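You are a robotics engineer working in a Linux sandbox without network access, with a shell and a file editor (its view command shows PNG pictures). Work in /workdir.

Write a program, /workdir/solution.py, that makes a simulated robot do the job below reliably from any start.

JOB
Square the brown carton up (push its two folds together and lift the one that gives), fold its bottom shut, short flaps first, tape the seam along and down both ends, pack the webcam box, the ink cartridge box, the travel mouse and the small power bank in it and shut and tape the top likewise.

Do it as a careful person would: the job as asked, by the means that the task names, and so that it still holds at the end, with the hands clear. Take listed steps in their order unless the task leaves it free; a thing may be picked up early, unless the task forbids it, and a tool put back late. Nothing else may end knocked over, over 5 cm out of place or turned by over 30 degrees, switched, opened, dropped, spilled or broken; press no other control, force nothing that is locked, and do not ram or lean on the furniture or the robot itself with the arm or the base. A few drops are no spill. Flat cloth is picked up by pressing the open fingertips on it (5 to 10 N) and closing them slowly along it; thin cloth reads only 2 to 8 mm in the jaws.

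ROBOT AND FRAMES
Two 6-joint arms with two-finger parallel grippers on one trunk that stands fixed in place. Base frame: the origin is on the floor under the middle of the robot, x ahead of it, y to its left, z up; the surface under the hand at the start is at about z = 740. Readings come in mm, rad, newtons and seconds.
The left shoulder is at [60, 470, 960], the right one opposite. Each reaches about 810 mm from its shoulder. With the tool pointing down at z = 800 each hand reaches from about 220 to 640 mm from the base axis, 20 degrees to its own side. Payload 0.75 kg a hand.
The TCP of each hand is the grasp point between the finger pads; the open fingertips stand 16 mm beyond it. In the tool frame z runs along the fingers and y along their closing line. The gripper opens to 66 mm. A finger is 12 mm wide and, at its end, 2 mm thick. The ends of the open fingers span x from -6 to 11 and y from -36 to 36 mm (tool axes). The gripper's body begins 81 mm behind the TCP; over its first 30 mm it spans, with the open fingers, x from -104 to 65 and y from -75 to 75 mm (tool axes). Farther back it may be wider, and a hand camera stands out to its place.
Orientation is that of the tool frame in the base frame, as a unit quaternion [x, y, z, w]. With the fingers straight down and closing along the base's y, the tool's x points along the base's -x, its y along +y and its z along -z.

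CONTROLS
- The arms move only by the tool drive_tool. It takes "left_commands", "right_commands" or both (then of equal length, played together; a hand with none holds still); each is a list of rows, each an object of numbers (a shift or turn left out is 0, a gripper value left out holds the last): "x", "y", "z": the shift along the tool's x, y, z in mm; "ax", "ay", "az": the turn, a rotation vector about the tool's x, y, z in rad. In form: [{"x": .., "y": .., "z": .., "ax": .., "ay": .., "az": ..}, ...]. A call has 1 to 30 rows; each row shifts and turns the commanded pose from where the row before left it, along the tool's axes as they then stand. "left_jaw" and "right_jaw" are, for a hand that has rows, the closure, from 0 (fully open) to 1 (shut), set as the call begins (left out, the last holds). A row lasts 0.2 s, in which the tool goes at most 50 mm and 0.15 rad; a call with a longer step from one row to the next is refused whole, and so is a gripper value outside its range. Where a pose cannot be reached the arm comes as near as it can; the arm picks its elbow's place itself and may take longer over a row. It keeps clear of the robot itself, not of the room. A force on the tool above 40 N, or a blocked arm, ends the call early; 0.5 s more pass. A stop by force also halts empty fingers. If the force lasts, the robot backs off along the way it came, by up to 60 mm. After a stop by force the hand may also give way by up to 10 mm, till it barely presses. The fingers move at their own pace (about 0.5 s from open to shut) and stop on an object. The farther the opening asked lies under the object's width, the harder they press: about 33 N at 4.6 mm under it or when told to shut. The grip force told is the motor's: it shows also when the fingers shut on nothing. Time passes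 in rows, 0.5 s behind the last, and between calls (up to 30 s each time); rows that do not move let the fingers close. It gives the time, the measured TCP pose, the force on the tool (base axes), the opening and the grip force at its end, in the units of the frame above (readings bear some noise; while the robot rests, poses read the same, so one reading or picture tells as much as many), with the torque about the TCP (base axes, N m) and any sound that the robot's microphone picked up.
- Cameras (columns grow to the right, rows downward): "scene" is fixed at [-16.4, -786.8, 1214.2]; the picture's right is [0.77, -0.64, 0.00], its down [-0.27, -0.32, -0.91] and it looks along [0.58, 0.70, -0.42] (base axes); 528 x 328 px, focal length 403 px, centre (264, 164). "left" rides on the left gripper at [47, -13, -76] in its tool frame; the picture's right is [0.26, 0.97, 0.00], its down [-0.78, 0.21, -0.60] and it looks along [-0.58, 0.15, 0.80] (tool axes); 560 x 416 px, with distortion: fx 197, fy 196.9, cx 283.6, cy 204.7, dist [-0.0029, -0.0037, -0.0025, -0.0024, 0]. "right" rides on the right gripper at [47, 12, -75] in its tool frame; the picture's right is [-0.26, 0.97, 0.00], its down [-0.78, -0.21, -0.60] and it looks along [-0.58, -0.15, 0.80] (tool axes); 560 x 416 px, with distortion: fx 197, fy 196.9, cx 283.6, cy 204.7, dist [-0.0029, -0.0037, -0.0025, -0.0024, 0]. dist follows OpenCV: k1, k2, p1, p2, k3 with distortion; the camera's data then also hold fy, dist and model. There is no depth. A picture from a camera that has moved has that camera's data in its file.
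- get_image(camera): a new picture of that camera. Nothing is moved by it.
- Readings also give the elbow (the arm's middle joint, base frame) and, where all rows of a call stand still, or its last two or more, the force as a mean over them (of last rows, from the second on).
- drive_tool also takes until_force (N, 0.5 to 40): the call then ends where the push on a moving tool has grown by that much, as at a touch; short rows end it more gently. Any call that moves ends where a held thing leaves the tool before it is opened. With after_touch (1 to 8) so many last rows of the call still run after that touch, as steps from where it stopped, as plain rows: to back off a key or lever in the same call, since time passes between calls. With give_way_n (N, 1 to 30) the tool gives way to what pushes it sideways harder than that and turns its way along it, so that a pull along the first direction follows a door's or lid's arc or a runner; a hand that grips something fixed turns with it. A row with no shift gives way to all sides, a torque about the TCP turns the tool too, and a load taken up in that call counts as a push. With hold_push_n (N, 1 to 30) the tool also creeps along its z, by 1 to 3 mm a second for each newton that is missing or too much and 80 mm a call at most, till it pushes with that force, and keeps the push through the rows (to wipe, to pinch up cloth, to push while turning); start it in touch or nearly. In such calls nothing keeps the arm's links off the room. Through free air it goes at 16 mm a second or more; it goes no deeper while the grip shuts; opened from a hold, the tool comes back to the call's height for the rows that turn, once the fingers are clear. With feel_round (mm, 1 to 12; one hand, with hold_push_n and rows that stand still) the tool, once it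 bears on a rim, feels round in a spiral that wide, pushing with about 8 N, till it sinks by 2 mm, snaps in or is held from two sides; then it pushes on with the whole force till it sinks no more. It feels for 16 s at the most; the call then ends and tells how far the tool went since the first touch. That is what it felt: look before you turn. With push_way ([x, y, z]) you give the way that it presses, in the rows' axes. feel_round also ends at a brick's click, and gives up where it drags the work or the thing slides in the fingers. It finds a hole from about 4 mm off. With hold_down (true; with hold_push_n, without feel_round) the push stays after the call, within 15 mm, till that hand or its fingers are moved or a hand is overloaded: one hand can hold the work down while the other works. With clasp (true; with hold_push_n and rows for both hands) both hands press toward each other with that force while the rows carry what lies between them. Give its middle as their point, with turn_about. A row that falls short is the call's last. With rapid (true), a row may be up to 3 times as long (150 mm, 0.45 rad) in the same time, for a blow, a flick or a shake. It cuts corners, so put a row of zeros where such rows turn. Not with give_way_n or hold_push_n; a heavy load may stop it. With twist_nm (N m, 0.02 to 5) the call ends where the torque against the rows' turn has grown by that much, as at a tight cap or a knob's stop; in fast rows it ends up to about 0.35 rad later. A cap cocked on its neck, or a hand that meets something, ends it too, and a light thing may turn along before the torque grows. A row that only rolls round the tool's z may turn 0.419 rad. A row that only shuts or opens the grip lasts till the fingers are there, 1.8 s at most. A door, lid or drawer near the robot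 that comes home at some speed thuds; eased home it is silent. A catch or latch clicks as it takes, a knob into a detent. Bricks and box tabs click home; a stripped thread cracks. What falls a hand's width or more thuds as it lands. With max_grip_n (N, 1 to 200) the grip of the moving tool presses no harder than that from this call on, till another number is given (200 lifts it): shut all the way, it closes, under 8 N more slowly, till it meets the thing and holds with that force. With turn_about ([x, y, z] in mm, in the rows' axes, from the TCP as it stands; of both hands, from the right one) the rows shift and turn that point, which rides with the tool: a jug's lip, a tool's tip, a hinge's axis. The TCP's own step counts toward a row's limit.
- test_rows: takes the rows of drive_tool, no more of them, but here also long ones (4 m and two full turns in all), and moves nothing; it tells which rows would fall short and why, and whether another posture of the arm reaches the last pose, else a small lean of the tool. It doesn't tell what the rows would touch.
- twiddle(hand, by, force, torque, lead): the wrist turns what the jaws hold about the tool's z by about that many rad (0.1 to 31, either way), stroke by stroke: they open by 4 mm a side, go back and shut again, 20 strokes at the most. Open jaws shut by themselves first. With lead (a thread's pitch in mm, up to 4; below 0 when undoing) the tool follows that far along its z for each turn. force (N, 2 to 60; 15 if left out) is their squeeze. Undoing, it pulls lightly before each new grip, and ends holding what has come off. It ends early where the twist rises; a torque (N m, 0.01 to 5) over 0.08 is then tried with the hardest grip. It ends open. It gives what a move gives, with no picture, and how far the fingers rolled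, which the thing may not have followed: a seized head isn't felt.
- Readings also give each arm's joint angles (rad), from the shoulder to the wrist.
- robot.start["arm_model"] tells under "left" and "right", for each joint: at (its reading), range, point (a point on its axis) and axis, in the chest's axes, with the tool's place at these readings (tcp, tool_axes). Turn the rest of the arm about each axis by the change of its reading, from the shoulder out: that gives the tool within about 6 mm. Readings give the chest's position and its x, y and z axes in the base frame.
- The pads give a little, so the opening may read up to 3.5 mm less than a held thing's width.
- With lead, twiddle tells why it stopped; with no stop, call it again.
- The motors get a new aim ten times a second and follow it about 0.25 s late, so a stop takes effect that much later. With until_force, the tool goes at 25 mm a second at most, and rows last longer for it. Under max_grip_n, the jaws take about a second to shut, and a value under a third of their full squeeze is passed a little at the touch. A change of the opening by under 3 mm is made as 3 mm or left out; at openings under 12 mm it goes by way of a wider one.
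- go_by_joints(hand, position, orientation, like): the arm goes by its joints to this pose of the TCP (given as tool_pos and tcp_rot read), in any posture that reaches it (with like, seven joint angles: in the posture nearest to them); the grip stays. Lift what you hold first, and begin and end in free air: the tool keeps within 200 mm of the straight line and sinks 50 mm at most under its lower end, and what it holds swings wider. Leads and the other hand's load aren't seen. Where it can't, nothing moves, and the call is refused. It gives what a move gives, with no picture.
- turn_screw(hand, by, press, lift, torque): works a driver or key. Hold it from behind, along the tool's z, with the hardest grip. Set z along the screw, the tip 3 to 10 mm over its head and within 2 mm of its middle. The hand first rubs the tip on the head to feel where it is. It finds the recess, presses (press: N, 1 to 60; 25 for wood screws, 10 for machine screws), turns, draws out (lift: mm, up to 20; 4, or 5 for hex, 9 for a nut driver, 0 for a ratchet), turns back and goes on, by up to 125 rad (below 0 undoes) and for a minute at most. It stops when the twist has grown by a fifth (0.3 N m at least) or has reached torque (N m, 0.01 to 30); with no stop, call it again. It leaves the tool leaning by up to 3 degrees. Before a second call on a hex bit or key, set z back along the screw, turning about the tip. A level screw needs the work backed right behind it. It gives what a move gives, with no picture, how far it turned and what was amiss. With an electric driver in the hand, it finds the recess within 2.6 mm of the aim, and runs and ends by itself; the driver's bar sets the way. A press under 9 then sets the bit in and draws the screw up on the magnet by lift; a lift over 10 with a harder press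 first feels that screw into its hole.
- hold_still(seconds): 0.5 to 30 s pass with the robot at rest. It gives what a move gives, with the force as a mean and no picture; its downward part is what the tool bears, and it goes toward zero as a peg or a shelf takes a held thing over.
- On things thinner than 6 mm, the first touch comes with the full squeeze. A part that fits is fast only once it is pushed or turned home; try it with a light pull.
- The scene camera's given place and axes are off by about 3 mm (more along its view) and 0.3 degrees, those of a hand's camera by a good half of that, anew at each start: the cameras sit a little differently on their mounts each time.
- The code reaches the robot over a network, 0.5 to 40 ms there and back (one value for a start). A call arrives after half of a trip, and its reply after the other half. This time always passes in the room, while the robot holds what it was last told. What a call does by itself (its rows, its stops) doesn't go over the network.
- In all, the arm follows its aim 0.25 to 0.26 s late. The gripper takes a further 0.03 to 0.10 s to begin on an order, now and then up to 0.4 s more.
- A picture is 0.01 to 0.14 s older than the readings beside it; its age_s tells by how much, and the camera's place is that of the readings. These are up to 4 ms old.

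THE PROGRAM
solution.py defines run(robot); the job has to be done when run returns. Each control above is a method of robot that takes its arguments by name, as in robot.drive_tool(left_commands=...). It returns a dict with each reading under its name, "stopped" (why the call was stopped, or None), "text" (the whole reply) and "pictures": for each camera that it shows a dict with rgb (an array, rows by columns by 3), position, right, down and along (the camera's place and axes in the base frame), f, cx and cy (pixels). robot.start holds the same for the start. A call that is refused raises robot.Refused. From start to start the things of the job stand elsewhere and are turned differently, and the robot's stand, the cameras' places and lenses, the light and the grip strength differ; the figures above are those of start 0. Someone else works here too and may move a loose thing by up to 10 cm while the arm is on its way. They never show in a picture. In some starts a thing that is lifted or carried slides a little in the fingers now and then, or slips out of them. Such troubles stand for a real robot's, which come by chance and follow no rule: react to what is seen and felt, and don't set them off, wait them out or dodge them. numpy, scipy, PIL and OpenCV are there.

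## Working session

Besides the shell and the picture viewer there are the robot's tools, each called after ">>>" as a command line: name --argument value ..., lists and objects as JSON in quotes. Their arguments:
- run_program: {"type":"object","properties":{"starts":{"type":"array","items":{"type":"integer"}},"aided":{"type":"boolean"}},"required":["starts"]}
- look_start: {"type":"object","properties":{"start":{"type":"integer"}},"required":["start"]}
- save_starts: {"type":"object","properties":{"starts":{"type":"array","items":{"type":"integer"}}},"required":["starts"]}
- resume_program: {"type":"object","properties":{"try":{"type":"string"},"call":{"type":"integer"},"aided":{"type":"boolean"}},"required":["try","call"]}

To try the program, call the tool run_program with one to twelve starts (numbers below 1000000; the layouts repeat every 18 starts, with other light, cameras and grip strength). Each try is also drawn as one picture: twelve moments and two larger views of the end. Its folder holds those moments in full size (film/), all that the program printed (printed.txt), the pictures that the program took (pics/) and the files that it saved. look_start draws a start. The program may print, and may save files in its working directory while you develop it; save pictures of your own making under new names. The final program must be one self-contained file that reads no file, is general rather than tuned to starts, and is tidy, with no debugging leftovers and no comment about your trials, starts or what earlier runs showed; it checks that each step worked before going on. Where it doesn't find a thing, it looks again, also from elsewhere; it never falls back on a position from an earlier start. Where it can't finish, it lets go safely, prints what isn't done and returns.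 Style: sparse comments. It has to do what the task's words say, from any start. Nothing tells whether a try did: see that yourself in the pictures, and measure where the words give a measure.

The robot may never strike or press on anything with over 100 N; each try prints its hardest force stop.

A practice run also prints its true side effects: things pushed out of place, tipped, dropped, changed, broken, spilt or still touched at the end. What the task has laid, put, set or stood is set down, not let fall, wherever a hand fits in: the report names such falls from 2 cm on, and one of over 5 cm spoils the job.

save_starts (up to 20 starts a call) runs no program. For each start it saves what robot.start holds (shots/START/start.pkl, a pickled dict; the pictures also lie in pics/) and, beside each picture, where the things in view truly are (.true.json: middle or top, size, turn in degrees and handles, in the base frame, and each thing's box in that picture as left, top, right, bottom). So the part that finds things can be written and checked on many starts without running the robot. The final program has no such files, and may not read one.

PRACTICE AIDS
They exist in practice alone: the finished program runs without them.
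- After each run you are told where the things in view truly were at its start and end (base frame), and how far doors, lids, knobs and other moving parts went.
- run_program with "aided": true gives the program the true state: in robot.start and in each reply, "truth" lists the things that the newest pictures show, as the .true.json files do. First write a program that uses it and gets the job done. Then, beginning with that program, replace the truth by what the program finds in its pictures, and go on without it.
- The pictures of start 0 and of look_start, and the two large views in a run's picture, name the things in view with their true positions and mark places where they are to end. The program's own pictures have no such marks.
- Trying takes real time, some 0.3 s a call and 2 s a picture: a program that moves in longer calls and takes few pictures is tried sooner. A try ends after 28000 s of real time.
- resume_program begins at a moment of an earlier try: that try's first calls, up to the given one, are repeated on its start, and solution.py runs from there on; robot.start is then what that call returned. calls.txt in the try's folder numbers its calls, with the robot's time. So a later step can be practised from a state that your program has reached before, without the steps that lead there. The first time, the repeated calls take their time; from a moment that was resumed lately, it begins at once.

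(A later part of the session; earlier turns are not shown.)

View /workdir/v/a.png

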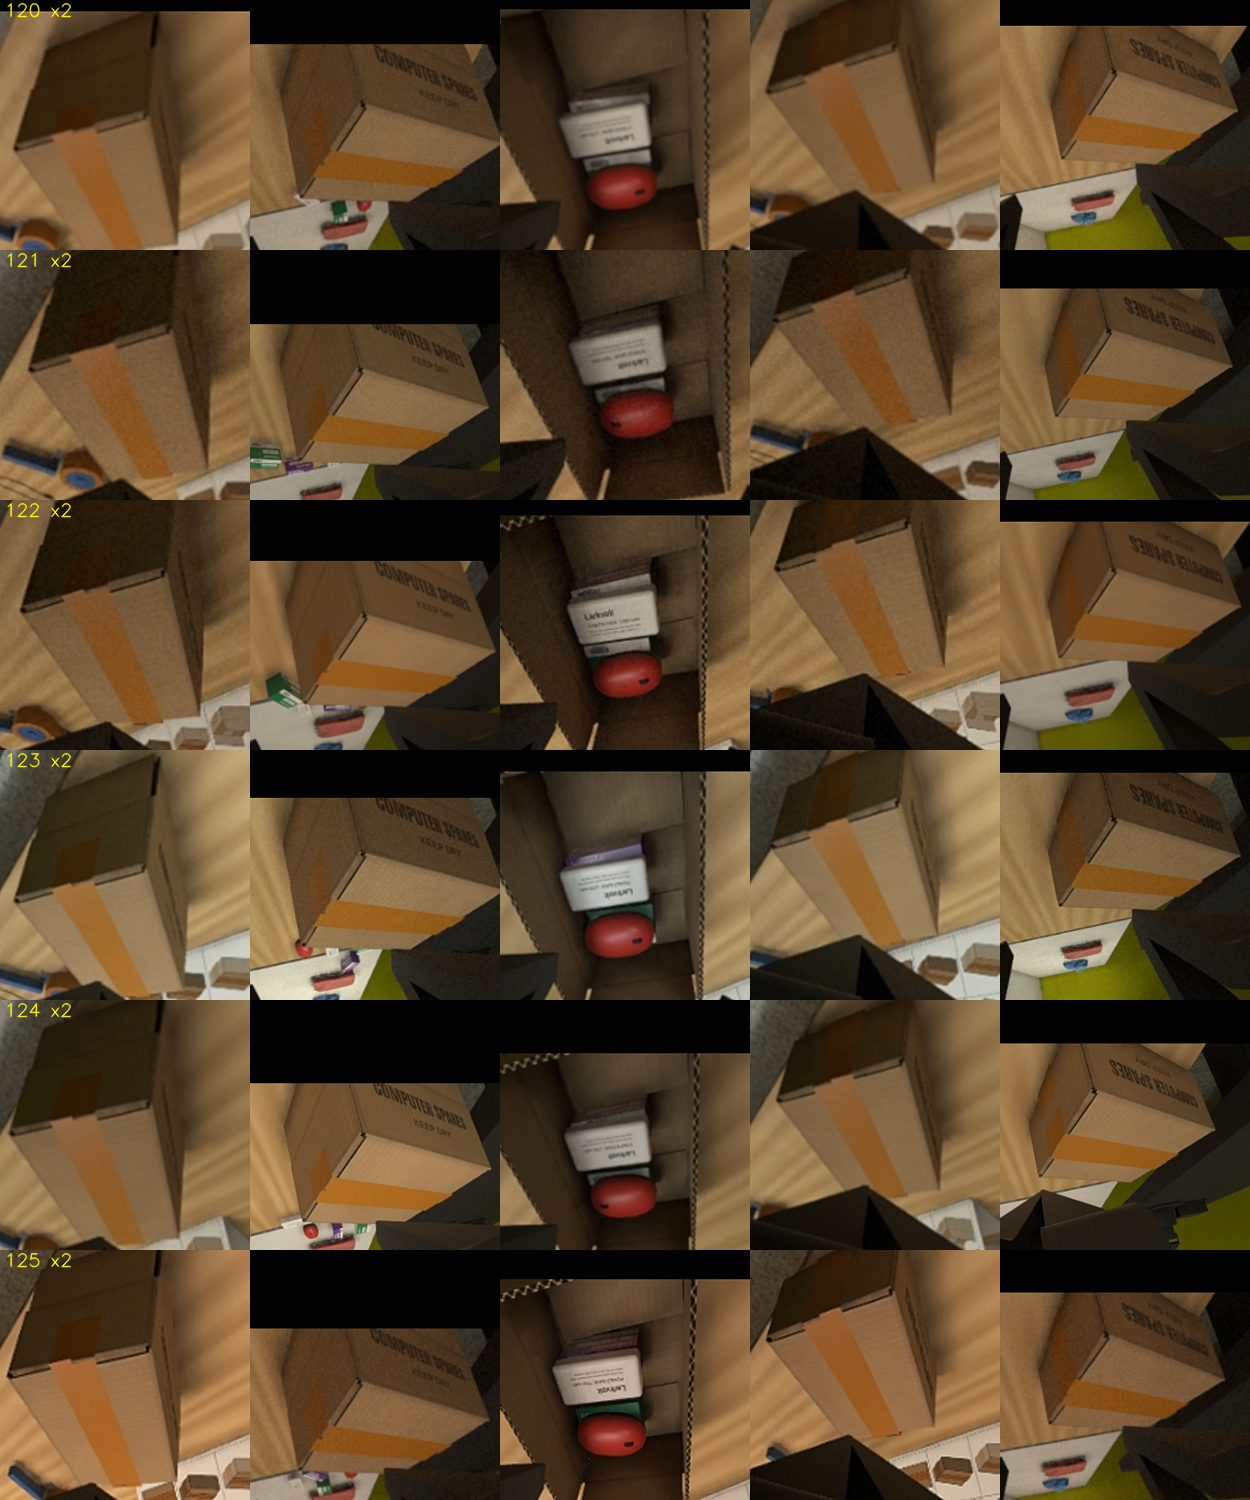

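View /workdir/v/b.png

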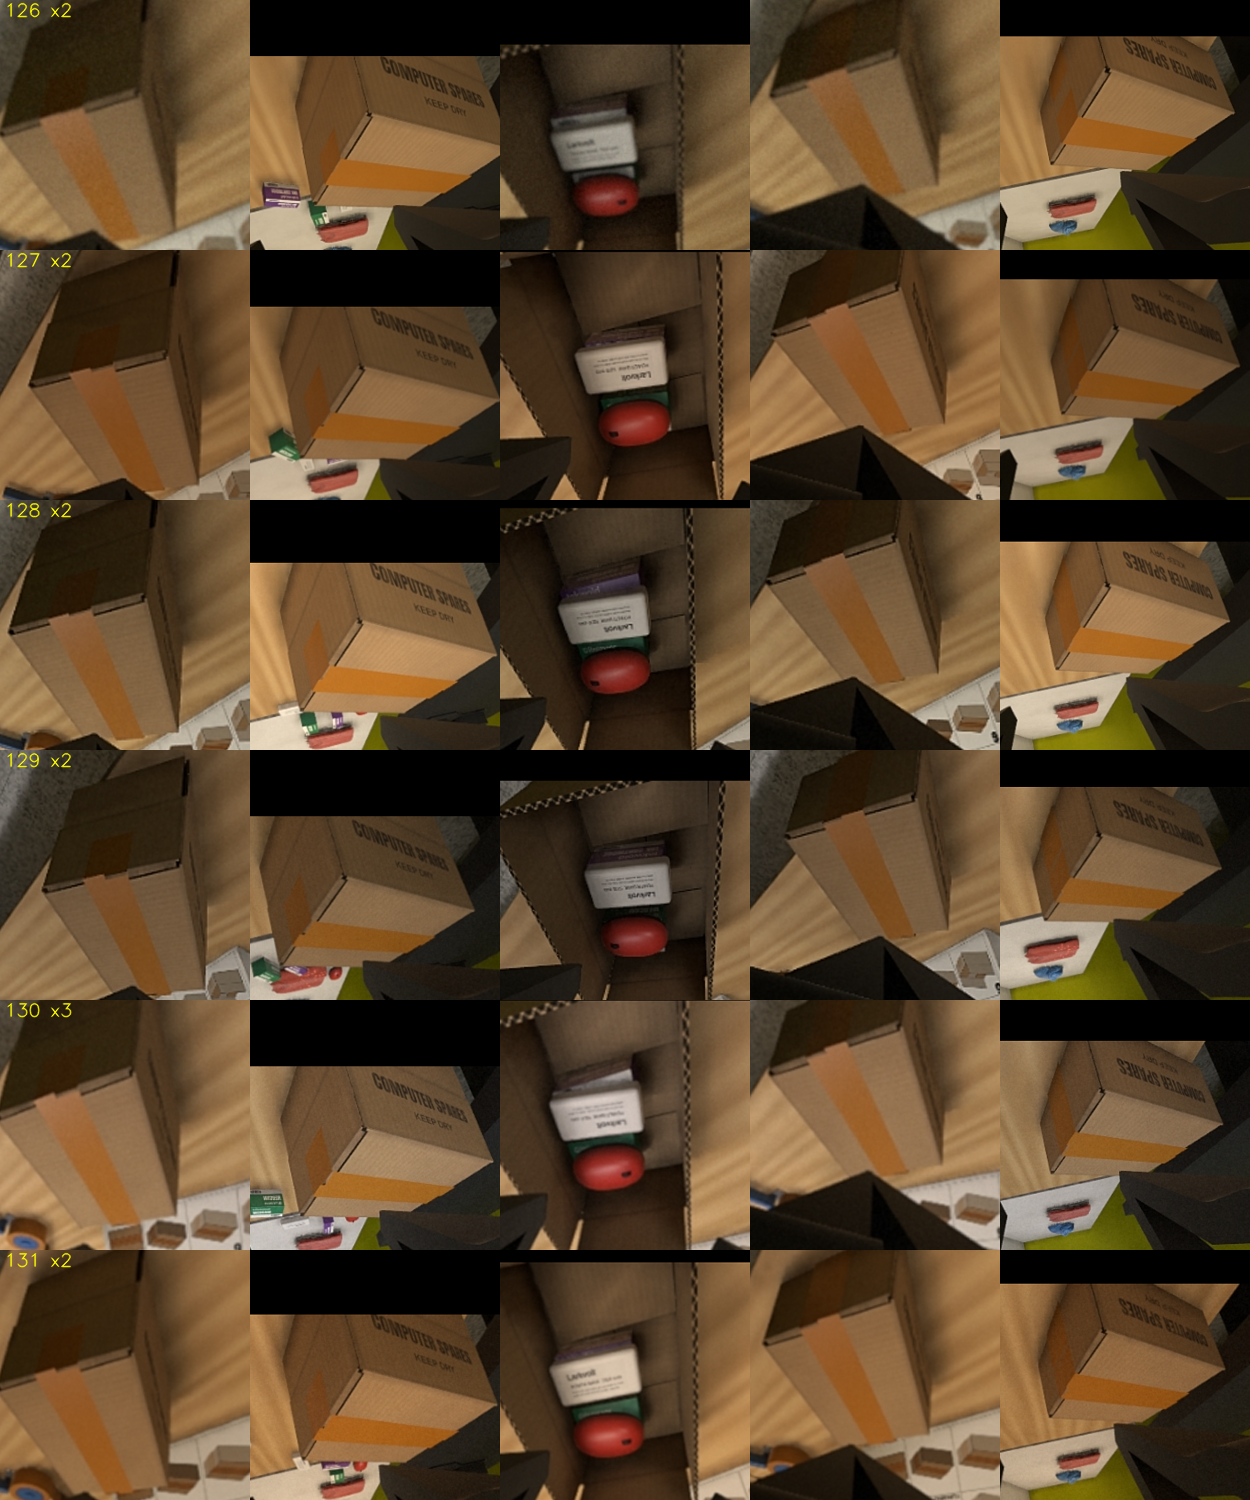

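```bash
cd /workdir && cmp solution.py final_098.py && echo same && wc -l solution.py && ls && grep -n "#" solution.py | head -80
```

```text
same
2039 solution.py
dev
final_091.py
final_098.py
pics
runs
shots
solution.py
src
src_0200
src_0300
src_0500
src_0615
src_0730
start0
v
24:# ---------------------------------------------------------------- geometry
25:# Lengths are mm and angles degrees. A pose is a pair (position, rotation matrix).
223:# ---------------------------------------------------------------- moving
372:# ---------------------------------------------------------------- pictures
523:# ---------------------------------------------------------------- shapes and their fitting
771:# ---------------------------------------------------------------- finding things
919:# ---------------------------------------------------------------- the steps
```

>>> run_program --starts '[132,133,134,135,136,137,138,139,140,141,142,143]'

```text
start 132: the program ran to its end; ended at 1017 s after 683 calls; force stops 0; side effects: none; picture: runs/099_start132/film.png
truly, at the start (base frame, mm): brown carton middle [367.0, -114.0, 742.0], turned -70.0 degrees; webcam box middle [579.0, 77.0, 765.0], turned -1.0 degrees; brown carton inside top [325.0, -130.0, 818.0], turned -70.0 degrees; ink cartridge box middle [552.0, 168.0, 764.0], turned -17.0 degrees; travel mouse middle [376.0, 103.0, 756.0], turned -111.0 degrees; small power bank middle [312.0, 232.0, 751.0], turned 55.0 degrees; brown carton left bottom flap middle [275.0, -110.0, 748.0], turned to 0.0 degrees (shut 90.0, open 0.0); brown carton front bottom flap middle [284.0, -145.0, 742.0], turned to 0.0 degrees (shut 90.0, open 0.0); brown carton left wall middle [355.0, -81.0, 748.0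], turned to 2.0 degrees (shut 90.0, open 0.0); brown carton back bottom flap middle [334.0, -286.0, 751.0], turned to 0.0 degrees (shut 90.0, open 0.0); brown carton back wall middle [418.0, -255.0, 751.0], turned to 178.0 degrees (shut 90.0, open 0.0); brown carton left top flap middle [435.0, -53.0, 748.0], turned to 0.0 degrees (shut 90.0, open 0.0); brown carton front top flap middle [451.0, -84.0, 742.0], turned to 0.0 degrees (shut 90.0, open 0.0); brown carton right bottom flap middle [350.0, -317.0, 744.0], turned to -0.0 degrees (shut 90.0, open 0.0); brown carton right wall middle [430.0, -289.0, 744.0], turned to 2.0 degrees (shut 90.0, open 0.0); brown carton back top flap middle [502.0, -225.0, 751.0], turned to 0.0 degrees (shut 90.0, open 0.0)
truly, at the end (base frame, mm): brown carton middle [393.0, 15.0, 792.0], turned -28.0 degrees; blue tape gun middle [425.0, -467.0, 769.0], turned 11.0 degrees; brown carton left top flap middle [294.0, -19.0, 839.0], turned to 90.1 degrees (shut 90.0, open 0.0); brown carton left wall middle [259.0, -2.0, 792.0], turned to 88.7 degrees (shut 90.0, open 0.0); brown carton front top flap middle [375.0, -19.0, 843.0], turned to 90.3 degrees (shut 90.0, open 0.0); brown carton back top flap middle [342.0, -89.0, 843.0], turned to 90.3 degrees (shut 90.0, open 0.0); black power plug middle [467.0, -709.0, 746.0], turned -90.0 degrees; black power lead middle [372.0, -740.0, 743.0]; brown carton right top flap middle [424.0, -88.0, 839.0], turned to 90.0 degrees (shut 90.0, open 0.0); black power plug middle [467.0, -771.0, 746.0], turned -90.0 degrees; brown carton back wall middle [325.0, -123.0, 792.0], turned to 91.3 degrees (shut 90.0, open 0.0); brown carton back bottom flap middle [342.0, -89.0, 742.0], turned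 to 90.0 degrees (shut 90.0, open 0.0); yellow network plug middle [468.0, -839.0, 746.0], turned -90.0 degrees
truly, parts that move: brown carton left bottom flap turns from 90 (shut) to 0 (open) degrees: 0 at the start, 0 to 150.4 on the way, 89.7 at the end; brown carton front bottom flap turns from 90 (shut) to 0 (open) degrees: 0 at the start, -6.5 to 90.4 on the way, 90 at the end; brown carton left wall turns from 90 (shut) to 0 (open) degrees: 2 at the start, 2 to 135 on the way, 88.7 at the end; brown carton back bottom flap turns from 90 (shut) to 0 (open) degrees: 0 at the start, -13.1 to 90.4 on the way, 90 at the end; brown carton back wall turns from 90 (shut) to 0 (open) degrees: 178 at the start, 45 to 178 on the way, 91.3 at the end; brown carton left top flap turns from 90 (shut) to 0 (open) degrees: 0 at the start, 0 to 150.8 on the way, 90.1 at the end; brown carton front top flap turns from 90 (shut) to 0 (open) degrees: 0 at the start, -3.4 to 90.4 on the way, 90.3 at the end; brown carton right bottom flap turns from 90 (shut) to 0 (open) degrees: -0 at the start, -0 to 144.1 on the way, 89.7 at the end
The job is done.

start 133: the program ran to its end; ended at 960 s after 639 calls; force stops 0; side effects: none; picture: runs/099_start133/film.png
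truly, at the start (base frame, mm): brown carton middle [470.0, -44.0, 742.0], turned -96.0 degrees; webcam box middle [548.0, 160.0, 765.0], turned -37.0 degrees; brown carton inside top [425.0, -39.0, 818.0], turned -96.0 degrees; ink cartridge box middle [430.0, 163.0, 764.0], turned -134.0 degrees; travel mouse middle [310.0, 121.0, 756.0], turned -16.0 degrees; small power bank middle [394.0, 287.0, 751.0], turned 59.0 degrees; brown carton back bottom flap middle [366.0, -184.0, 751.0], turned to 0.0 degrees (shut 90.0, open 0.0); brown carton left bottom flap middle [389.0, 0.0, 748.0], turned to 0.0 degrees (shut 90.0, open 0.0); brown carton front bottom flap middle [381.0, -35.0, 742.0], turned to 0.0 degrees (shut 90.0, open 0.0); brown carton left wall middle [473.0, -9.0, 748.0], turned to 2.0 degrees (shut 90.0, open 0.0); brown carton back wall middle [454.0, -193.0, 751.0], turned to 178.0 degrees (shut 90.0, open 0.0); brown carton left top flap middle [558.0, -18.0, 748.0], turned to 0.0 degrees (shut 90.0, open 0.0); brown carton front top flap middle [558.0, -53.0, 742.0], turned to 0.0 degrees (shut 90.0, open 0.0); brown carton back top flap middle [542.0, -203.0, 751.0], turned to 0.0 degrees (shut 90.0, open 0.0)
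truly, at the end (base frame, mm): brown carton middle [390.0, 7.0, 792.0], turned -29.0 degrees; blue tape gun middle [532.0, -395.0, 769.0], turned -7.0 degrees; brown carton left top flap middle [291.0, -24.0, 839.0], turned to 90.4 degrees (shut 90.0, open 0.0); brown carton left wall middle [257.0, -7.0, 792.0], turned to 88.0 degrees (shut 90.0, open 0.0); brown carton front top flap middle [372.0, -26.0, 843.0], turned to 90.3 degrees (shut 90.0, open 0.0); brown carton back top flap middle [338.0, -96.0, 843.0], turned to 90.3 degrees (shut 90.0, open 0.0); black power plug middle [517.0, -659.0, 746.0], turned -90.0 degrees; brown carton right wall middle [453.0, -116.0, 792.0], turned to 88.0 degrees (shut 90.0, open 0.0); black power lead middle [422.0, -690.0, 743.0]; black power plug middle [517.0, -721.0, 746.0], turned -90.0 degrees; brown carton back wall middle [320.0, -130.0, 792.0], turned to 92.0 degrees (shut 90.0, open 0.0)
truly, parts that move: brown carton back bottom flap turns from 90 (shut) to 0 (open) degrees: 0 at the start, -10.1 to 90.4 on the way, 90.1 at the end; brown carton left bottom flap turns from 90 (shut) to 0 (open) degrees: 0 at the start, 0 to 148.5 on the way, 89.7 at the end; brown carton front bottom flap turns from 90 (shut) to 0 (open) degrees: 0 at the start, 0 to 90.4 on the way, 90 at the end; brown carton left wall turns from 90 (shut) to 0 (open) degrees: 2 at the start, 2 to 135 on the way, 88 at the end; brown carton back wall turns from 90 (shut) to 0 (open) degrees: 178 at the start, 45 to 178 on the way, 92 at the end; brown carton left top flap turns from 90 (shut) to 0 (open) degrees: 0 at the start, 0 to 151.6 on the way, 90.4 at the end; brown carton front top flap turns from 90 (shut) to 0 (open) degrees: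 0 at the start, 0 to 90.4 on the way, 90.3 at the end; brown carton back top flap turns from 90 (shut) to 0 (open) degrees: 0 at the start, -13 to 90.4 on the way, 90.3 at the end
The job is done.

start 134: the program ran to its end; ended at 1005 s after 666 calls; force stops 0; side effects: none; picture: runs/099_start134/film.png
truly, at the start (base frame, mm): brown carton middle [434.0, -68.0, 742.0], turned -61.0 degrees; webcam box middle [614.0, 366.0, 765.0], turned -97.0 degrees; brown carton inside top [395.0, -90.0, 818.0], turned -61.0 degrees; ink cartridge box middle [332.0, 173.0, 764.0], turned 7.0 degrees; travel mouse middle [474.0, 183.0, 756.0], turned -59.0 degrees; small power bank middle [583.0, 162.0, 751.0], turned -104.0 degrees; brown carton left bottom flap middle [343.0, -79.0, 748.0], turned to 0.0 degrees (shut 90.0, open 0.0); brown carton front bottom flap middle [356.0, -112.0, 742.0], turned to 0.0 degrees (shut 90.0, open 0.0); brown carton left wall middle [417.0, -38.0, 748.0], turned to 2.0 degrees (shut 90.0, open 0.0); brown carton back bottom flap middle [429.0, -243.0, 751.0], turned to 0.0 degrees (shut 90.0, open 0.0); brown carton back wall middle [507.0, -199.0, 751.0], turned to 178.0 degrees (shut 90.0, open 0.0); brown carton left top flap middle [491.0, 4.0, 748.0], turned to 0.0 degrees (shut 90.0, open 0.0); brown carton right bottom flap middle [450.0, -271.0, 744.0], turned to -0.0 degrees (shut 90.0, open 0.0); brown carton front top flap middle [512.0, -25.0, 742.0], turned to 0.0 degrees (shut 90.0, open 0.0); brown carton right wall middle [524.0, -230.0, 744.0], turned to 2.0 degrees (shut 90.0, open 0.0); brown carton back top flap middle [584.0, -156.0, 751.0], turned to 0.0 degrees (shut 90.0, open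 0.0)
truly, at the end (base frame, mm): brown carton middle [390.0, 19.0, 792.0], turned -29.0 degrees; blue tape gun middle [511.0, -465.0, 769.0], turned 14.0 degrees; brown carton left top flap middle [291.0, -13.0, 839.0], turned to 90.0 degrees (shut 90.0, open 0.0); black power plug middle [517.0, -659.0, 746.0], turned -90.0 degrees; brown carton left wall middle [257.0, 4.0, 792.0], turned to 88.0 degrees (shut 90.0, open 0.0); brown carton front top flap middle [371.0, -14.0, 843.0], turned to 90.3 degrees (shut 90.0, open 0.0); black power lead middle [422.0, -690.0, 743.0]; black power plug middle [517.0, -721.0, 746.0], turned -90.0 degrees; brown carton back top flap middle [339.0, -84.0, 843.0], turned to 90.3 degrees (shut 90.0, open 0.0); brown carton right top flap middle [419.0, -86.0, 839.0], turned to 90.0 degrees (shut 90.0, open 0.0); yellow network plug middle [518.0, -789.0, 746.0], turned -90.0 degrees; brown carton back wall middle [321.0, -118.0, 792.0], turned to 92.0 degrees (shut 90.0, open 0.0); yellow network lead middle [387.0, -820.0, 743.0]
truly, parts that move: brown carton left bottom flap turns from 90 (shut) to 0 (open) degrees: 0 at the start, 0 to 148.3 on the way, 89.8 at the end; brown carton front bottom flap turns from 90 (shut) to 0 (open) degrees: 0 at the start, -4.2 to 90.3 on the way, 90.1 at the end; brown carton left wall turns from 90 (shut) to 0 (open) degrees: 2 at the start, 2 to 134.6 on the way, 88 at the end; brown carton back bottom flap turns from 90 (shut) to 0 (open) degrees: 0 at the start, -11.2 to 90.3 on the way, 90 at the end; brown carton back wall turns from 90 (shut) to 0 (open) degrees: 178 at the start, 45.4 to 178 on the way, 92 at the end; brown carton left top flap turns from 90 (shut) to 0 (open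) degrees: 0 at the start, 0 to 149 on the way, 90 at the end; brown carton right bottom flap turns from 90 (shut) to 0 (open) degrees: -0 at the start, -0 to 151.2 on the way, 89.7 at the end; brown carton front top flap turns from 90 (shut) to 0 (open) degrees: 0 at the start, -0.7 to 90.4 on the way, 90.3 at the end
The job is done.

start 135: the program ran to its end; ended at 990 s after 668 calls; force stops 0; side effects: none; picture: runs/099_start135/film.png
truly, at the start (base frame, mm): brown carton middle [445.0, -115.0, 742.0], turned -84.0 degrees; webcam box middle [624.0, 112.0, 765.0], turned 43.0 degrees; brown carton inside top [401.0, -119.0, 818.0], turned -84.0 degrees; ink cartridge box middle [500.0, 212.0, 764.0], turned -132.0 degrees; travel mouse middle [437.0, 47.0, 756.0], turned -103.0 degrees; small power bank middle [329.0, 204.0, 751.0], turned 124.0 degrees; brown carton left bottom flap middle [357.0, -89.0, 748.0], turned to 0.0 degrees (shut 90.0, open 0.0); brown carton front bottom flap middle [357.0, -124.0, 742.0], turned to 0.0 degrees (shut 90.0, open 0.0); brown carton back bottom flap middle [373.0, -273.0, 751.0], turned to 0.0 degrees (shut 90.0, open 0.0); brown carton left wall middle [442.0, -80.0, 748.0], turned to 2.0 degrees (shut 90.0, open 0.0); brown carton right bottom flap middle [381.0, -308.0, 744.0], turned to -0.0 degrees (shut 90.0, open 0.0); brown carton back wall middle [461.0, -264.0, 751.0], turned to 178.0 degrees (shut 90.0, open 0.0); brown carton right wall middle [465.0, -299.0, 744.0], turned to 2.0 degrees (shut 90.0, open 0.0); brown carton left top flap middle [526.0, -71.0, 748.0], turned to 0.0 degrees (shut 90.0, open 0.0); brown carton front top flap middle [534.0, -105.0, 742.0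], turned to 0.0 degrees (shut 90.0, open 0.0); brown carton back top flap middle [550.0, -254.0, 751.0], turned to 0.0 degrees (shut 90.0, open 0.0)
truly, at the end (base frame, mm): brown carton middle [393.0, 7.0, 792.0], turned -30.0 degrees; blue tape gun middle [460.0, -534.0, 769.0], turned 10.0 degrees; brown carton left top flap middle [292.0, -22.0, 839.0], turned to 90.0 degrees (shut 90.0, open 0.0); brown carton front top flap middle [373.0, -26.0, 843.0], turned to 90.3 degrees (shut 90.0, open 0.0); brown carton left wall middle [259.0, -4.0, 792.0], turned to 88.3 degrees (shut 90.0, open 0.0); black power plug middle [517.0, -759.0, 746.0], turned -90.0 degrees; brown carton back top flap middle [338.0, -95.0, 843.0], turned to 90.2 degrees (shut 90.0, open 0.0); black power lead middle [422.0, -790.0, 743.0]; black power plug middle [517.0, -821.0, 746.0], turned -90.0 degrees; brown carton back wall middle [318.0, -128.0, 792.0], turned to 91.7 degrees (shut 90.0, open 0.0); yellow network plug middle [518.0, -889.0, 746.0], turned -90.0 degrees; brown carton right wall middle [452.0, -117.0, 792.0], turned to 88.3 degrees (shut 90.0, open 0.0)
truly, parts that move: brown carton left bottom flap turns from 90 (shut) to 0 (open) degrees: 0 at the start, 0 to 147.1 on the way, 89.7 at the end; brown carton front bottom flap turns from 90 (shut) to 0 (open) degrees: 0 at the start, -3.7 to 90.4 on the way, 90 at the end; brown carton back bottom flap turns from 90 (shut) to 0 (open) degrees: 0 at the start, -12.1 to 90.4 on the way, 90.1 at the end; brown carton left wall turns from 90 (shut) to 0 (open) degrees: 2 at the start, 2 to 134.8 on the way, 88.3 at the end; brown carton right bottom flap turns from 90 (shut) to 0 (open) degrees: -0 at the start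, -0 to 155.4 on the way, 89.7 at the end; brown carton back wall turns from 90 (shut) to 0 (open) degrees: 178 at the start, 45.2 to 178 on the way, 91.7 at the end; brown carton right wall turns from 90 (shut) to 0 (open) degrees: 2 at the start, 2 to 134.8 on the way, 88.3 at the end; brown carton left top flap turns from 90 (shut) to 0 (open) degrees: 0 at the start, 0 to 145.6 on the way, 90 at the end
The job is done.

start 136: the program ran to its end; ended at 985 s after 671 calls; force stops 0; side effects: none; picture: runs/099_start136/film.png
truly, at the start (base frame, mm): brown carton middle [395.0, -124.0, 742.0], turned -119.0 degrees; webcam box middle [564.0, 194.0, 765.0], turned -143.0 degrees; brown carton inside top [356.0, -102.0, 818.0], turned -119.0 degrees; ink cartridge box middle [433.0, 246.0, 764.0], turned -122.0 degrees; travel mouse middle [336.0, 130.0, 756.0], turned -59.0 degrees; small power bank middle [535.0, 56.0, 751.0], turned -89.0 degrees; brown carton front bottom flap middle [317.0, -81.0, 742.0], turned to 0.0 degrees (shut 90.0, open 0.0); brown carton left bottom flap middle [337.0, -52.0, 748.0], turned to 0.0 degrees (shut 90.0, open 0.0); brown carton back bottom flap middle [244.0, -212.0, 751.0], turned to 0.0 degrees (shut 90.0, open 0.0); brown carton left wall middle [412.0, -93.0, 748.0], turned to 2.0 degrees (shut 90.0, open 0.0); brown carton back wall middle [322.0, -255.0, 751.0], turned to 178.0 degrees (shut 90.0, open 0.0); brown carton left top flap middle [486.0, -134.0, 748.0], turned to 0.0 degrees (shut 90.0, open 0.0); brown carton front top flap middle [472.0, -167.0, 742.0], turned to 0.0 degrees (shut 90.0, open 0.0); brown carton back top flap middle [399.0, -298.0, 751.0], turned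 to 0.0 degrees (shut 90.0, open 0.0)
truly, at the end (base frame, mm): brown carton middle [403.0, 6.0, 792.0], turned -29.0 degrees; blue tape gun middle [511.0, -516.0, 769.0], turned 19.0 degrees; brown carton left top flap middle [304.0, -26.0, 839.0], turned to 90.0 degrees (shut 90.0, open 0.0); brown carton left wall middle [270.0, -9.0, 792.0], turned to 87.6 degrees (shut 90.0, open 0.0); brown carton front top flap middle [384.0, -28.0, 843.0], turned to 90.3 degrees (shut 90.0, open 0.0); black power plug middle [467.0, -709.0, 746.0], turned -90.0 degrees; brown carton back top flap middle [352.0, -98.0, 843.0], turned to 90.3 degrees (shut 90.0, open 0.0); black power plug middle [467.0, -771.0, 746.0], turned -90.0 degrees; black power lead middle [372.0, -740.0, 743.0]; brown carton back wall middle [334.0, -132.0, 792.0], turned to 92.4 degrees (shut 90.0, open 0.0); yellow network plug middle [468.0, -839.0, 746.0], turned -90.0 degrees
truly, parts that move: brown carton front bottom flap turns from 90 (shut) to 0 (open) degrees: 0 at the start, 0 to 90.4 on the way, 90 at the end; brown carton left bottom flap turns from 90 (shut) to 0 (open) degrees: 0 at the start, 0 to 150.3 on the way, 89.7 at the end; brown carton back bottom flap turns from 90 (shut) to 0 (open) degrees: 0 at the start, -11.5 to 90.3 on the way, 90.1 at the end; brown carton left wall turns from 90 (shut) to 0 (open) degrees: 2 at the start, 2 to 135 on the way, 87.6 at the end; brown carton back wall turns from 90 (shut) to 0 (open) degrees: 178 at the start, 45 to 178 on the way, 92.4 at the end; brown carton left top flap turns from 90 (shut) to 0 (open) degrees: 0 at the start, 0 to 151 on the way, 90 at the end; brown carton front top flap turns from 90 (shut) to 0 (open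) degrees: 0 at the start, -1.9 to 90.4 on the way, 90.3 at the end; brown carton back top flap turns from 90 (shut) to 0 (open) degrees: 0 at the start, -12.4 to 90.3 on the way, 90.3 at the end
The job is done.

start 137: the program ran to its end; ended at 1022 s after 682 calls; force stops 0; side effects: none; picture: runs/099_start137/film.png
truly, at the start (base frame, mm): brown carton middle [408.0, -230.0, 742.0], turned -118.0 degrees; webcam box middle [513.0, 82.0, 765.0], turned 99.0 degrees; brown carton inside top [369.0, -209.0, 818.0], turned -118.0 degrees; ink cartridge box middle [487.0, -62.0, 764.0], turned -168.0 degrees; travel mouse middle [402.0, 33.0, 756.0], turned -136.0 degrees; small power bank middle [303.0, 89.0, 751.0], turned 99.0 degrees; brown carton back wall middle [338.0, -362.0, 751.0], turned to 178.0 degrees (shut 90.0, open 0.0); brown carton back top flap middle [416.0, -404.0, 751.0], turned to 0.0 degrees (shut 90.0, open 0.0); brown carton back bottom flap middle [259.0, -321.0, 751.0], turned to 0.0 degrees (shut 90.0, open 0.0); brown carton front top flap middle [487.0, -272.0, 742.0], turned to 0.0 degrees (shut 90.0, open 0.0); brown carton left wall middle [424.0, -199.0, 748.0], turned to 2.0 degrees (shut 90.0, open 0.0); brown carton right bottom flap middle [246.0, -354.0, 744.0], turned to -0.0 degrees (shut 90.0, open 0.0); brown carton left top flap middle [500.0, -239.0, 748.0], turned to 0.0 degrees (shut 90.0, open 0.0); brown carton front bottom flap middle [330.0, -188.0, 742.0], turned to 0.0 degrees (shut 90.0, open 0.0); brown carton left bottom flap middle [349.0, -159.0, 748.0], turned to 0.0 degrees (shut 90.0, open 0.0); blue tape gun middle [439.0, -557.0, 769.0], turned -4.0 degrees
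truly, at the end (base frame, mm): brown carton middle [403.0, 11.0, 792.0], turned -29.0 degrees; blue tape gun middle [437.0, -556.0, 769.0], turned -5.0 degrees; brown carton left top flap middle [305.0, -22.0, 839.0], turned to 90.0 degrees (shut 90.0, open 0.0); brown carton left wall middle [270.0, -5.0, 792.0], turned to 87.9 degrees (shut 90.0, open 0.0); brown carton front top flap middle [385.0, -23.0, 843.0], turned to 90.3 degrees (shut 90.0, open 0.0); brown carton back top flap middle [353.0, -93.0, 843.0], turned to 90.3 degrees (shut 90.0, open 0.0); black power plug middle [467.0, -809.0, 746.0], turned -90.0 degrees; black power lead middle [372.0, -840.0, 743.0]; black power plug middle [467.0, -871.0, 746.0], turned -90.0 degrees; brown carton back wall middle [334.0, -127.0, 792.0], turned to 92.1 degrees (shut 90.0, open 0.0)
truly, parts that move: brown carton back wall turns from 90 (shut) to 0 (open) degrees: 178 at the start, 45 to 178 on the way, 92.1 at the end; brown carton back top flap turns from 90 (shut) to 0 (open) degrees: 0 at the start, -13.1 to 90.4 on the way, 90.3 at the end; brown carton back bottom flap turns from 90 (shut) to 0 (open) degrees: 0 at the start, -12.6 to 90.4 on the way, 90 at the end; brown carton front top flap turns from 90 (shut) to 0 (open) degrees: 0 at the start, -1.1 to 90.4 on the way, 90.3 at the end; brown carton left wall turns from 90 (shut) to 0 (open) degrees: 2 at the start, 2 to 135 on the way, 87.9 at the end; brown carton right bottom flap turns from 90 (shut) to 0 (open) degrees: -0 at the start, -0 to 151.9 on the way, 89.7 at the end; brown carton left top flap turns from 90 (shut) to 0 (open) degrees: 0 at the start, 0 to 149.7 on the way, 90 at the end; brown carton front bottom flap turns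 from 90 (shut) to 0 (open) degrees: 0 at the start, -3.8 to 90.4 on the way, 90.1 at the end
The job is done.

start 138: the program ran to its end; ended at 979 s after 653 calls; force stops 0; side effects: none; picture: runs/099_start138/film.png
truly, at the start (base frame, mm): brown carton middle [378.0, -85.0, 742.0], turned -90.0 degrees; webcam box middle [570.0, 50.0, 765.0], turned 130.0 degrees; brown carton inside top [333.0, -85.0, 818.0], turned -90.0 degrees; ink cartridge box middle [380.0, 220.0, 764.0], turned 66.0 degrees; travel mouse middle [430.0, 61.0, 756.0], turned 87.0 degrees; small power bank middle [529.0, 251.0, 751.0], turned -70.0 degrees; brown carton left wall middle [378.0, -50.0, 748.0], turned to 2.0 degrees (shut 90.0, open 0.0); brown carton back wall middle [378.0, -235.0, 751.0], turned to 178.0 degrees (shut 90.0, open 0.0); brown carton front top flap middle [467.0, -85.0, 742.0], turned to 0.0 degrees (shut 90.0, open 0.0); brown carton left top flap middle [463.0, -50.0, 748.0], turned to 0.0 degrees (shut 90.0, open 0.0); brown carton back top flap middle [467.0, -235.0, 751.0], turned to 0.0 degrees (shut 90.0, open 0.0); brown carton front bottom flap middle [289.0, -85.0, 742.0], turned to 0.0 degrees (shut 90.0, open 0.0); brown carton left bottom flap middle [293.0, -50.0, 748.0], turned to 0.0 degrees (shut 90.0, open 0.0); brown carton back bottom flap middle [289.0, -235.0, 751.0], turned to 0.0 degrees (shut 90.0, open 0.0); blue tape gun middle [412.0, -486.0, 769.0], turned 10.0 degrees; leaflet middle [777.0, -160.0, 873.0], turned -90.0 degrees
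truly, at the end (base frame, mm): brown carton middle [395.0, 9.0, 794.0], turned -29.0 degrees; blue tape gun middle [409.0, -487.0, 769.0], turned 10.0 degrees; brown carton left top flap middle [294.0, -23.0, 840.0], turned to 90.0 degrees (shut 90.0, open 0.0); brown carton left wall middle [261.0, -4.0, 793.0], turned to 88.6 degrees (shut 90.0, open 0.0); brown carton front top flap middle [376.0, -25.0, 844.0], turned to 90.3 degrees (shut 90.0, open 0.0); black power plug middle [467.0, -709.0, 746.0], turned -90.0 degrees; black power lead middle [372.0, -740.0, 743.0]; brown carton back top flap middle [341.0, -94.0, 843.0], turned to 90.3 degrees (shut 90.0, open 0.0); black power plug middle [467.0, -771.0, 746.0], turned -90.0 degrees; brown carton right top flap middle [422.0, -97.0, 840.0], turned to 90.0 degrees (shut 90.0, open 0.0); brown carton back wall middle [322.0, -127.0, 792.0], turned to 91.4 degrees (shut 90.0, open 0.0); yellow network plug middle [468.0, -839.0, 746.0], turned -90.0 degrees
truly, parts that move: brown carton left wall turns from 90 (shut) to 0 (open) degrees: 2 at the start, 2 to 135 on the way, 88.6 at the end; brown carton back wall turns from 90 (shut) to 0 (open) degrees: 178 at the start, 45 to 178 on the way, 91.4 at the end; brown carton front top flap turns from 90 (shut) to 0 (open) degrees: 0 at the start, -1 to 90.5 on the way, 90.3 at the end; brown carton left top flap turns from 90 (shut) to 0 (open) degrees: 0 at the start, 0 to 150.6 on the way, 90 at the end; brown carton back top flap turns from 90 (shut) to 0 (open) degrees: 0 at the start, -12.2 to 90.4 on the way, 90.3 at the end; brown carton front bottom flap turns from 90 (shut) to 0 (open) degrees: 0 at the start, 0 to 90.4 on the way, 88.5 at the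 end; brown carton left bottom flap turns from 90 (shut) to 0 (open) degrees: 0 at the start, 0 to 150 on the way, 89.6 at the end; brown carton back bottom flap turns from 90 (shut) to 0 (open) degrees: 0 at the start, -11.3 to 90.4 on the way, 87.7 at the end
The job is done.

start 139: the program ran to its end; ended at 902 s after 612 calls; force stops 0; side effects: none; picture: runs/099_start139/film.png
truly, at the start (base frame, mm): brown carton middle [501.0, -37.0, 742.0], turned -84.0 degrees; webcam box middle [617.0, 174.0, 765.0], turned -30.0 degrees; brown carton inside top [457.0, -42.0, 818.0], turned -84.0 degrees; ink cartridge box middle [528.0, 272.0, 764.0], turned 177.0 degrees; travel mouse middle [496.0, 129.0, 756.0], turned 72.0 degrees; small power bank middle [341.0, 312.0, 751.0], turned 120.0 degrees; brown carton left bottom flap middle [413.0, -12.0, 748.0], turned to 0.0 degrees (shut 90.0, open 0.0); brown carton front bottom flap middle [413.0, -47.0, 742.0], turned to 0.0 degrees (shut 90.0, open 0.0); brown carton back bottom flap middle [429.0, -196.0, 751.0], turned to 0.0 degrees (shut 90.0, open 0.0); brown carton left wall middle [497.0, -2.0, 748.0], turned to 2.0 degrees (shut 90.0, open 0.0); brown carton left top flap middle [581.0, 7.0, 748.0], turned to 0.0 degrees (shut 90.0, open 0.0); brown carton right bottom flap middle [437.0, -231.0, 744.0], turned to -0.0 degrees (shut 90.0, open 0.0); brown carton back wall middle [518.0, -186.0, 751.0], turned to 178.0 degrees (shut 90.0, open 0.0); brown carton front top flap middle [589.0, -27.0, 742.0], turned to 0.0 degrees (shut 90.0, open 0.0); brown carton right wall middle [522.0, -221.0, 744.0], turned to 2.0 degrees (shut 90.0, open 0.0); brown carton back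 top flap middle [606.0, -176.0, 751.0], turned to 0.0 degrees (shut 90.0, open 0.0)
truly, at the end (base frame, mm): brown carton middle [409.0, 2.0, 792.0], turned -28.0 degrees; blue tape gun middle [457.0, -437.0, 769.0], turned 14.0 degrees; brown carton left top flap middle [310.0, -32.0, 839.0], turned to 90.0 degrees (shut 90.0, open 0.0); brown carton left wall middle [275.0, -15.0, 792.0], turned to 88.5 degrees (shut 90.0, open 0.0); brown carton front top flap middle [391.0, -32.0, 843.0], turned to 90.3 degrees (shut 90.0, open 0.0); black power plug middle [517.0, -659.0, 746.0], turned -90.0 degrees; black power lead middle [422.0, -690.0, 743.0]; brown carton back top flap middle [358.0, -102.0, 843.0], turned to 90.2 degrees (shut 90.0, open 0.0); black power plug middle [517.0, -721.0, 746.0], turned -90.0 degrees; brown carton right top flap middle [439.0, -102.0, 839.0], turned to 90.0 degrees (shut 90.0, open 0.0); brown carton back wall middle [340.0, -136.0, 792.0], turned to 91.5 degrees (shut 90.0, open 0.0); brown carton right wall middle [473.0, -119.0, 792.0], turned to 88.5 degrees (shut 90.0, open 0.0); yellow network plug middle [518.0, -789.0, 746.0], turned -90.0 degrees; yellow network lead middle [387.0, -820.0, 743.0]
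truly, parts that move: brown carton left bottom flap turns from 90 (shut) to 0 (open) degrees: 0 at the start, 0 to 144.3 on the way, 89.7 at the end; brown carton front bottom flap turns from 90 (shut) to 0 (open) degrees: 0 at the start, -5.2 to 90.4 on the way, 90 at the end; brown carton back bottom flap turns from 90 (shut) to 0 (open) degrees: 0 at the start, -11.7 to 90.4 on the way, 90 at the end; brown carton left wall turns from 90 (shut) to 0 (open) degrees: 2 at the start, 2 to 134.8 on the way, 88.5 at the end; brown carton left top flap turns from 90 (shut) to 0 (open) degrees: 0 at the start, 0 to 151.2 on the way, 90 at the end; brown carton right bottom flap turns from 90 (shut) to 0 (open) degrees: -0 at the start, -0 to 153.1 on the way, 89.7 at the end; brown carton back wall turns from 90 (shut) to 0 (open) degrees: 178 at the start, 45.2 to 178 on the way, 91.5 at the end; brown carton front top flap turns from 90 (shut) to 0 (open) degrees: 0 at the start, -1.5 to 90.4 on the way, 90.3 at the end
The job is done.

start 140: the program ran to its end; ended at 1167 s after 798 calls; force stops 0; side effects: none; picture: runs/099_start140/film.png
truly, at the start (base frame, mm): brown carton middle [303.0, -128.0, 742.0], turned -91.0 degrees; webcam box middle [599.0, 16.0, 765.0], turned 41.0 degrees; brown carton inside top [259.0, -127.0, 818.0], turned -91.0 degrees; ink cartridge box middle [499.0, 141.0, 764.0], turned 29.0 degrees; travel mouse middle [437.0, 48.0, 756.0], turned -103.0 degrees; small power bank middle [274.0, 110.0, 751.0], turned -91.0 degrees; brown carton front top flap middle [392.0, -130.0, 742.0], turned to 0.0 degrees (shut 90.0, open 0.0); brown carton left top flap middle [389.0, -94.0, 748.0], turned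 to 0.0 degrees (shut 90.0, open 0.0); brown carton back top flap middle [389.0, -279.0, 751.0], turned to 0.0 degrees (shut 90.0, open 0.0); brown carton left wall middle [304.0, -93.0, 748.0], turned to 2.0 degrees (shut 90.0, open 0.0); brown carton back wall middle [300.0, -278.0, 751.0], turned to 178.0 degrees (shut 90.0, open 0.0); brown carton front bottom flap middle [215.0, -126.0, 742.0], turned to 0.0 degrees (shut 90.0, open 0.0); brown carton left bottom flap middle [219.0, -91.0, 748.0], turned to 0.0 degrees (shut 90.0, open 0.0); brown carton back bottom flap middle [211.0, -276.0, 751.0], turned to 0.0 degrees (shut 90.0, open 0.0); leaflet middle [768.0, -265.0, 873.0], turned -92.0 degrees; blue tape gun middle [432.0, -560.0, 769.0], turned 34.0 degrees
truly, at the end (base frame, mm): brown carton middle [396.0, 15.0, 792.0], turned -28.0 degrees; blue tape gun middle [446.0, -553.0, 769.0], turned 34.0 degrees; brown carton left top flap middle [296.0, -19.0, 839.0], turned to 90.0 degrees (shut 90.0, open 0.0); brown carton left wall middle [262.0, -2.0, 792.0], turned to 89.0 degrees (shut 90.0, open 0.0); brown carton front top flap middle [378.0, -19.0, 843.0], turned to 90.3 degrees (shut 90.0, open 0.0); black power plug middle [467.0, -809.0, 746.0], turned -90.0 degrees; brown carton back top flap middle [344.0, -89.0, 843.0], turned to 90.3 degrees (shut 90.0, open 0.0); black power lead middle [372.0, -840.0, 743.0]; brown carton right top flap middle [426.0, -89.0, 839.0], turned to 90.0 degrees (shut 90.0, open 0.0); black power plug middle [467.0, -871.0, 746.0], turned -90.0 degrees; brown carton back wall middle [326.0, -122.0, 792.0], turned to 91.0 degrees (shut 90.0, open 0.0)
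truly, parts that move: brown carton front top flap turns from 90 (shut) to 0 (open) degrees: 0 at the start, -0.4 to 90.5 on the way, 90.3 at the end; brown carton left top flap turns from 90 (shut) to 0 (open) degrees: 0 at the start, 0 to 150.6 on the way, 90 at the end; brown carton back top flap turns from 90 (shut) to 0 (open) degrees: 0 at the start, -12.8 to 90.3 on the way, 90.3 at the end; brown carton left wall turns from 90 (shut) to 0 (open) degrees: 2 at the start, 2 to 135 on the way, 89 at the end; brown carton back wall turns from 90 (shut) to 0 (open) degrees: 178 at the start, 45 to 178 on the way, 91 at the end; brown carton front bottom flap turns from 90 (shut) to 0 (open) degrees: 0 at the start, -3.2 to 90.3 on the way, 90 at the end; brown carton left bottom flap turns from 90 (shut) to 0 (open) degrees: 0 at the start, 0 to 150.5 on the way, 89.7 at the end; brown carton back bottom flap turns from 90 (shut) to 0 (open) degrees: 0 at the start, -9.8 to 90.4 on the way, 90 at the end
Setback: stopped in row 6 (left hand): the held thing left the tool; the commanded pose is now the measured one
Setback: stopped in row 7 (left hand): the held thing left the tool; the commanded pose is now the measured one
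The job is done.

start 141: the program ran to its end; ended at 945 s after 636 calls; force stops 0; side effects: none; picture: runs/099_start141/film.png
truly, at the start (base frame, mm): brown carton middle [346.0, -28.0, 742.0], turned -85.0 degrees; webcam box middle [334.0, 293.0, 765.0], turned -170.0 degrees; brown carton inside top [301.0, -32.0, 818.0], turned -85.0 degrees; ink cartridge box middle [662.0, 168.0, 764.0], turned 14.0 degrees; travel mouse middle [507.0, 159.0, 756.0], turned -113.0 degrees; small power bank middle [324.0, 163.0, 751.0], turned 112.0 degrees; brown carton left wall middle [343.0, 7.0, 748.0], turned to 2.0 degrees (shut 90.0, open 0.0); brown carton front bottom flap middle [257.0, -35.0, 742.0], turned to 0.0 degrees (shut 90.0, open 0.0); brown carton left bottom flap middle [258.0, 0.0, 748.0], turned to 0.0 degrees (shut 90.0, open 0.0); brown carton back wall middle [358.0, -178.0, 751.0], turned to 178.0 degrees (shut 90.0, open 0.0); brown carton left top flap middle [428.0, 13.0, 748.0], turned to 0.0 degrees (shut 90.0, open 0.0); brown carton front top flap middle [434.0, -21.0, 742.0], turned to 0.0 degrees (shut 90.0, open 0.0); brown carton back bottom flap middle [269.0, -185.0, 751.0], turned to 0.0 degrees (shut 90.0, open 0.0); brown carton back top flap middle [446.0, -171.0, 751.0], turned to 0.0 degrees (shut 90.0, open 0.0); leaflet middle [710.0, -127.0, 873.0], turned -102.0 degrees
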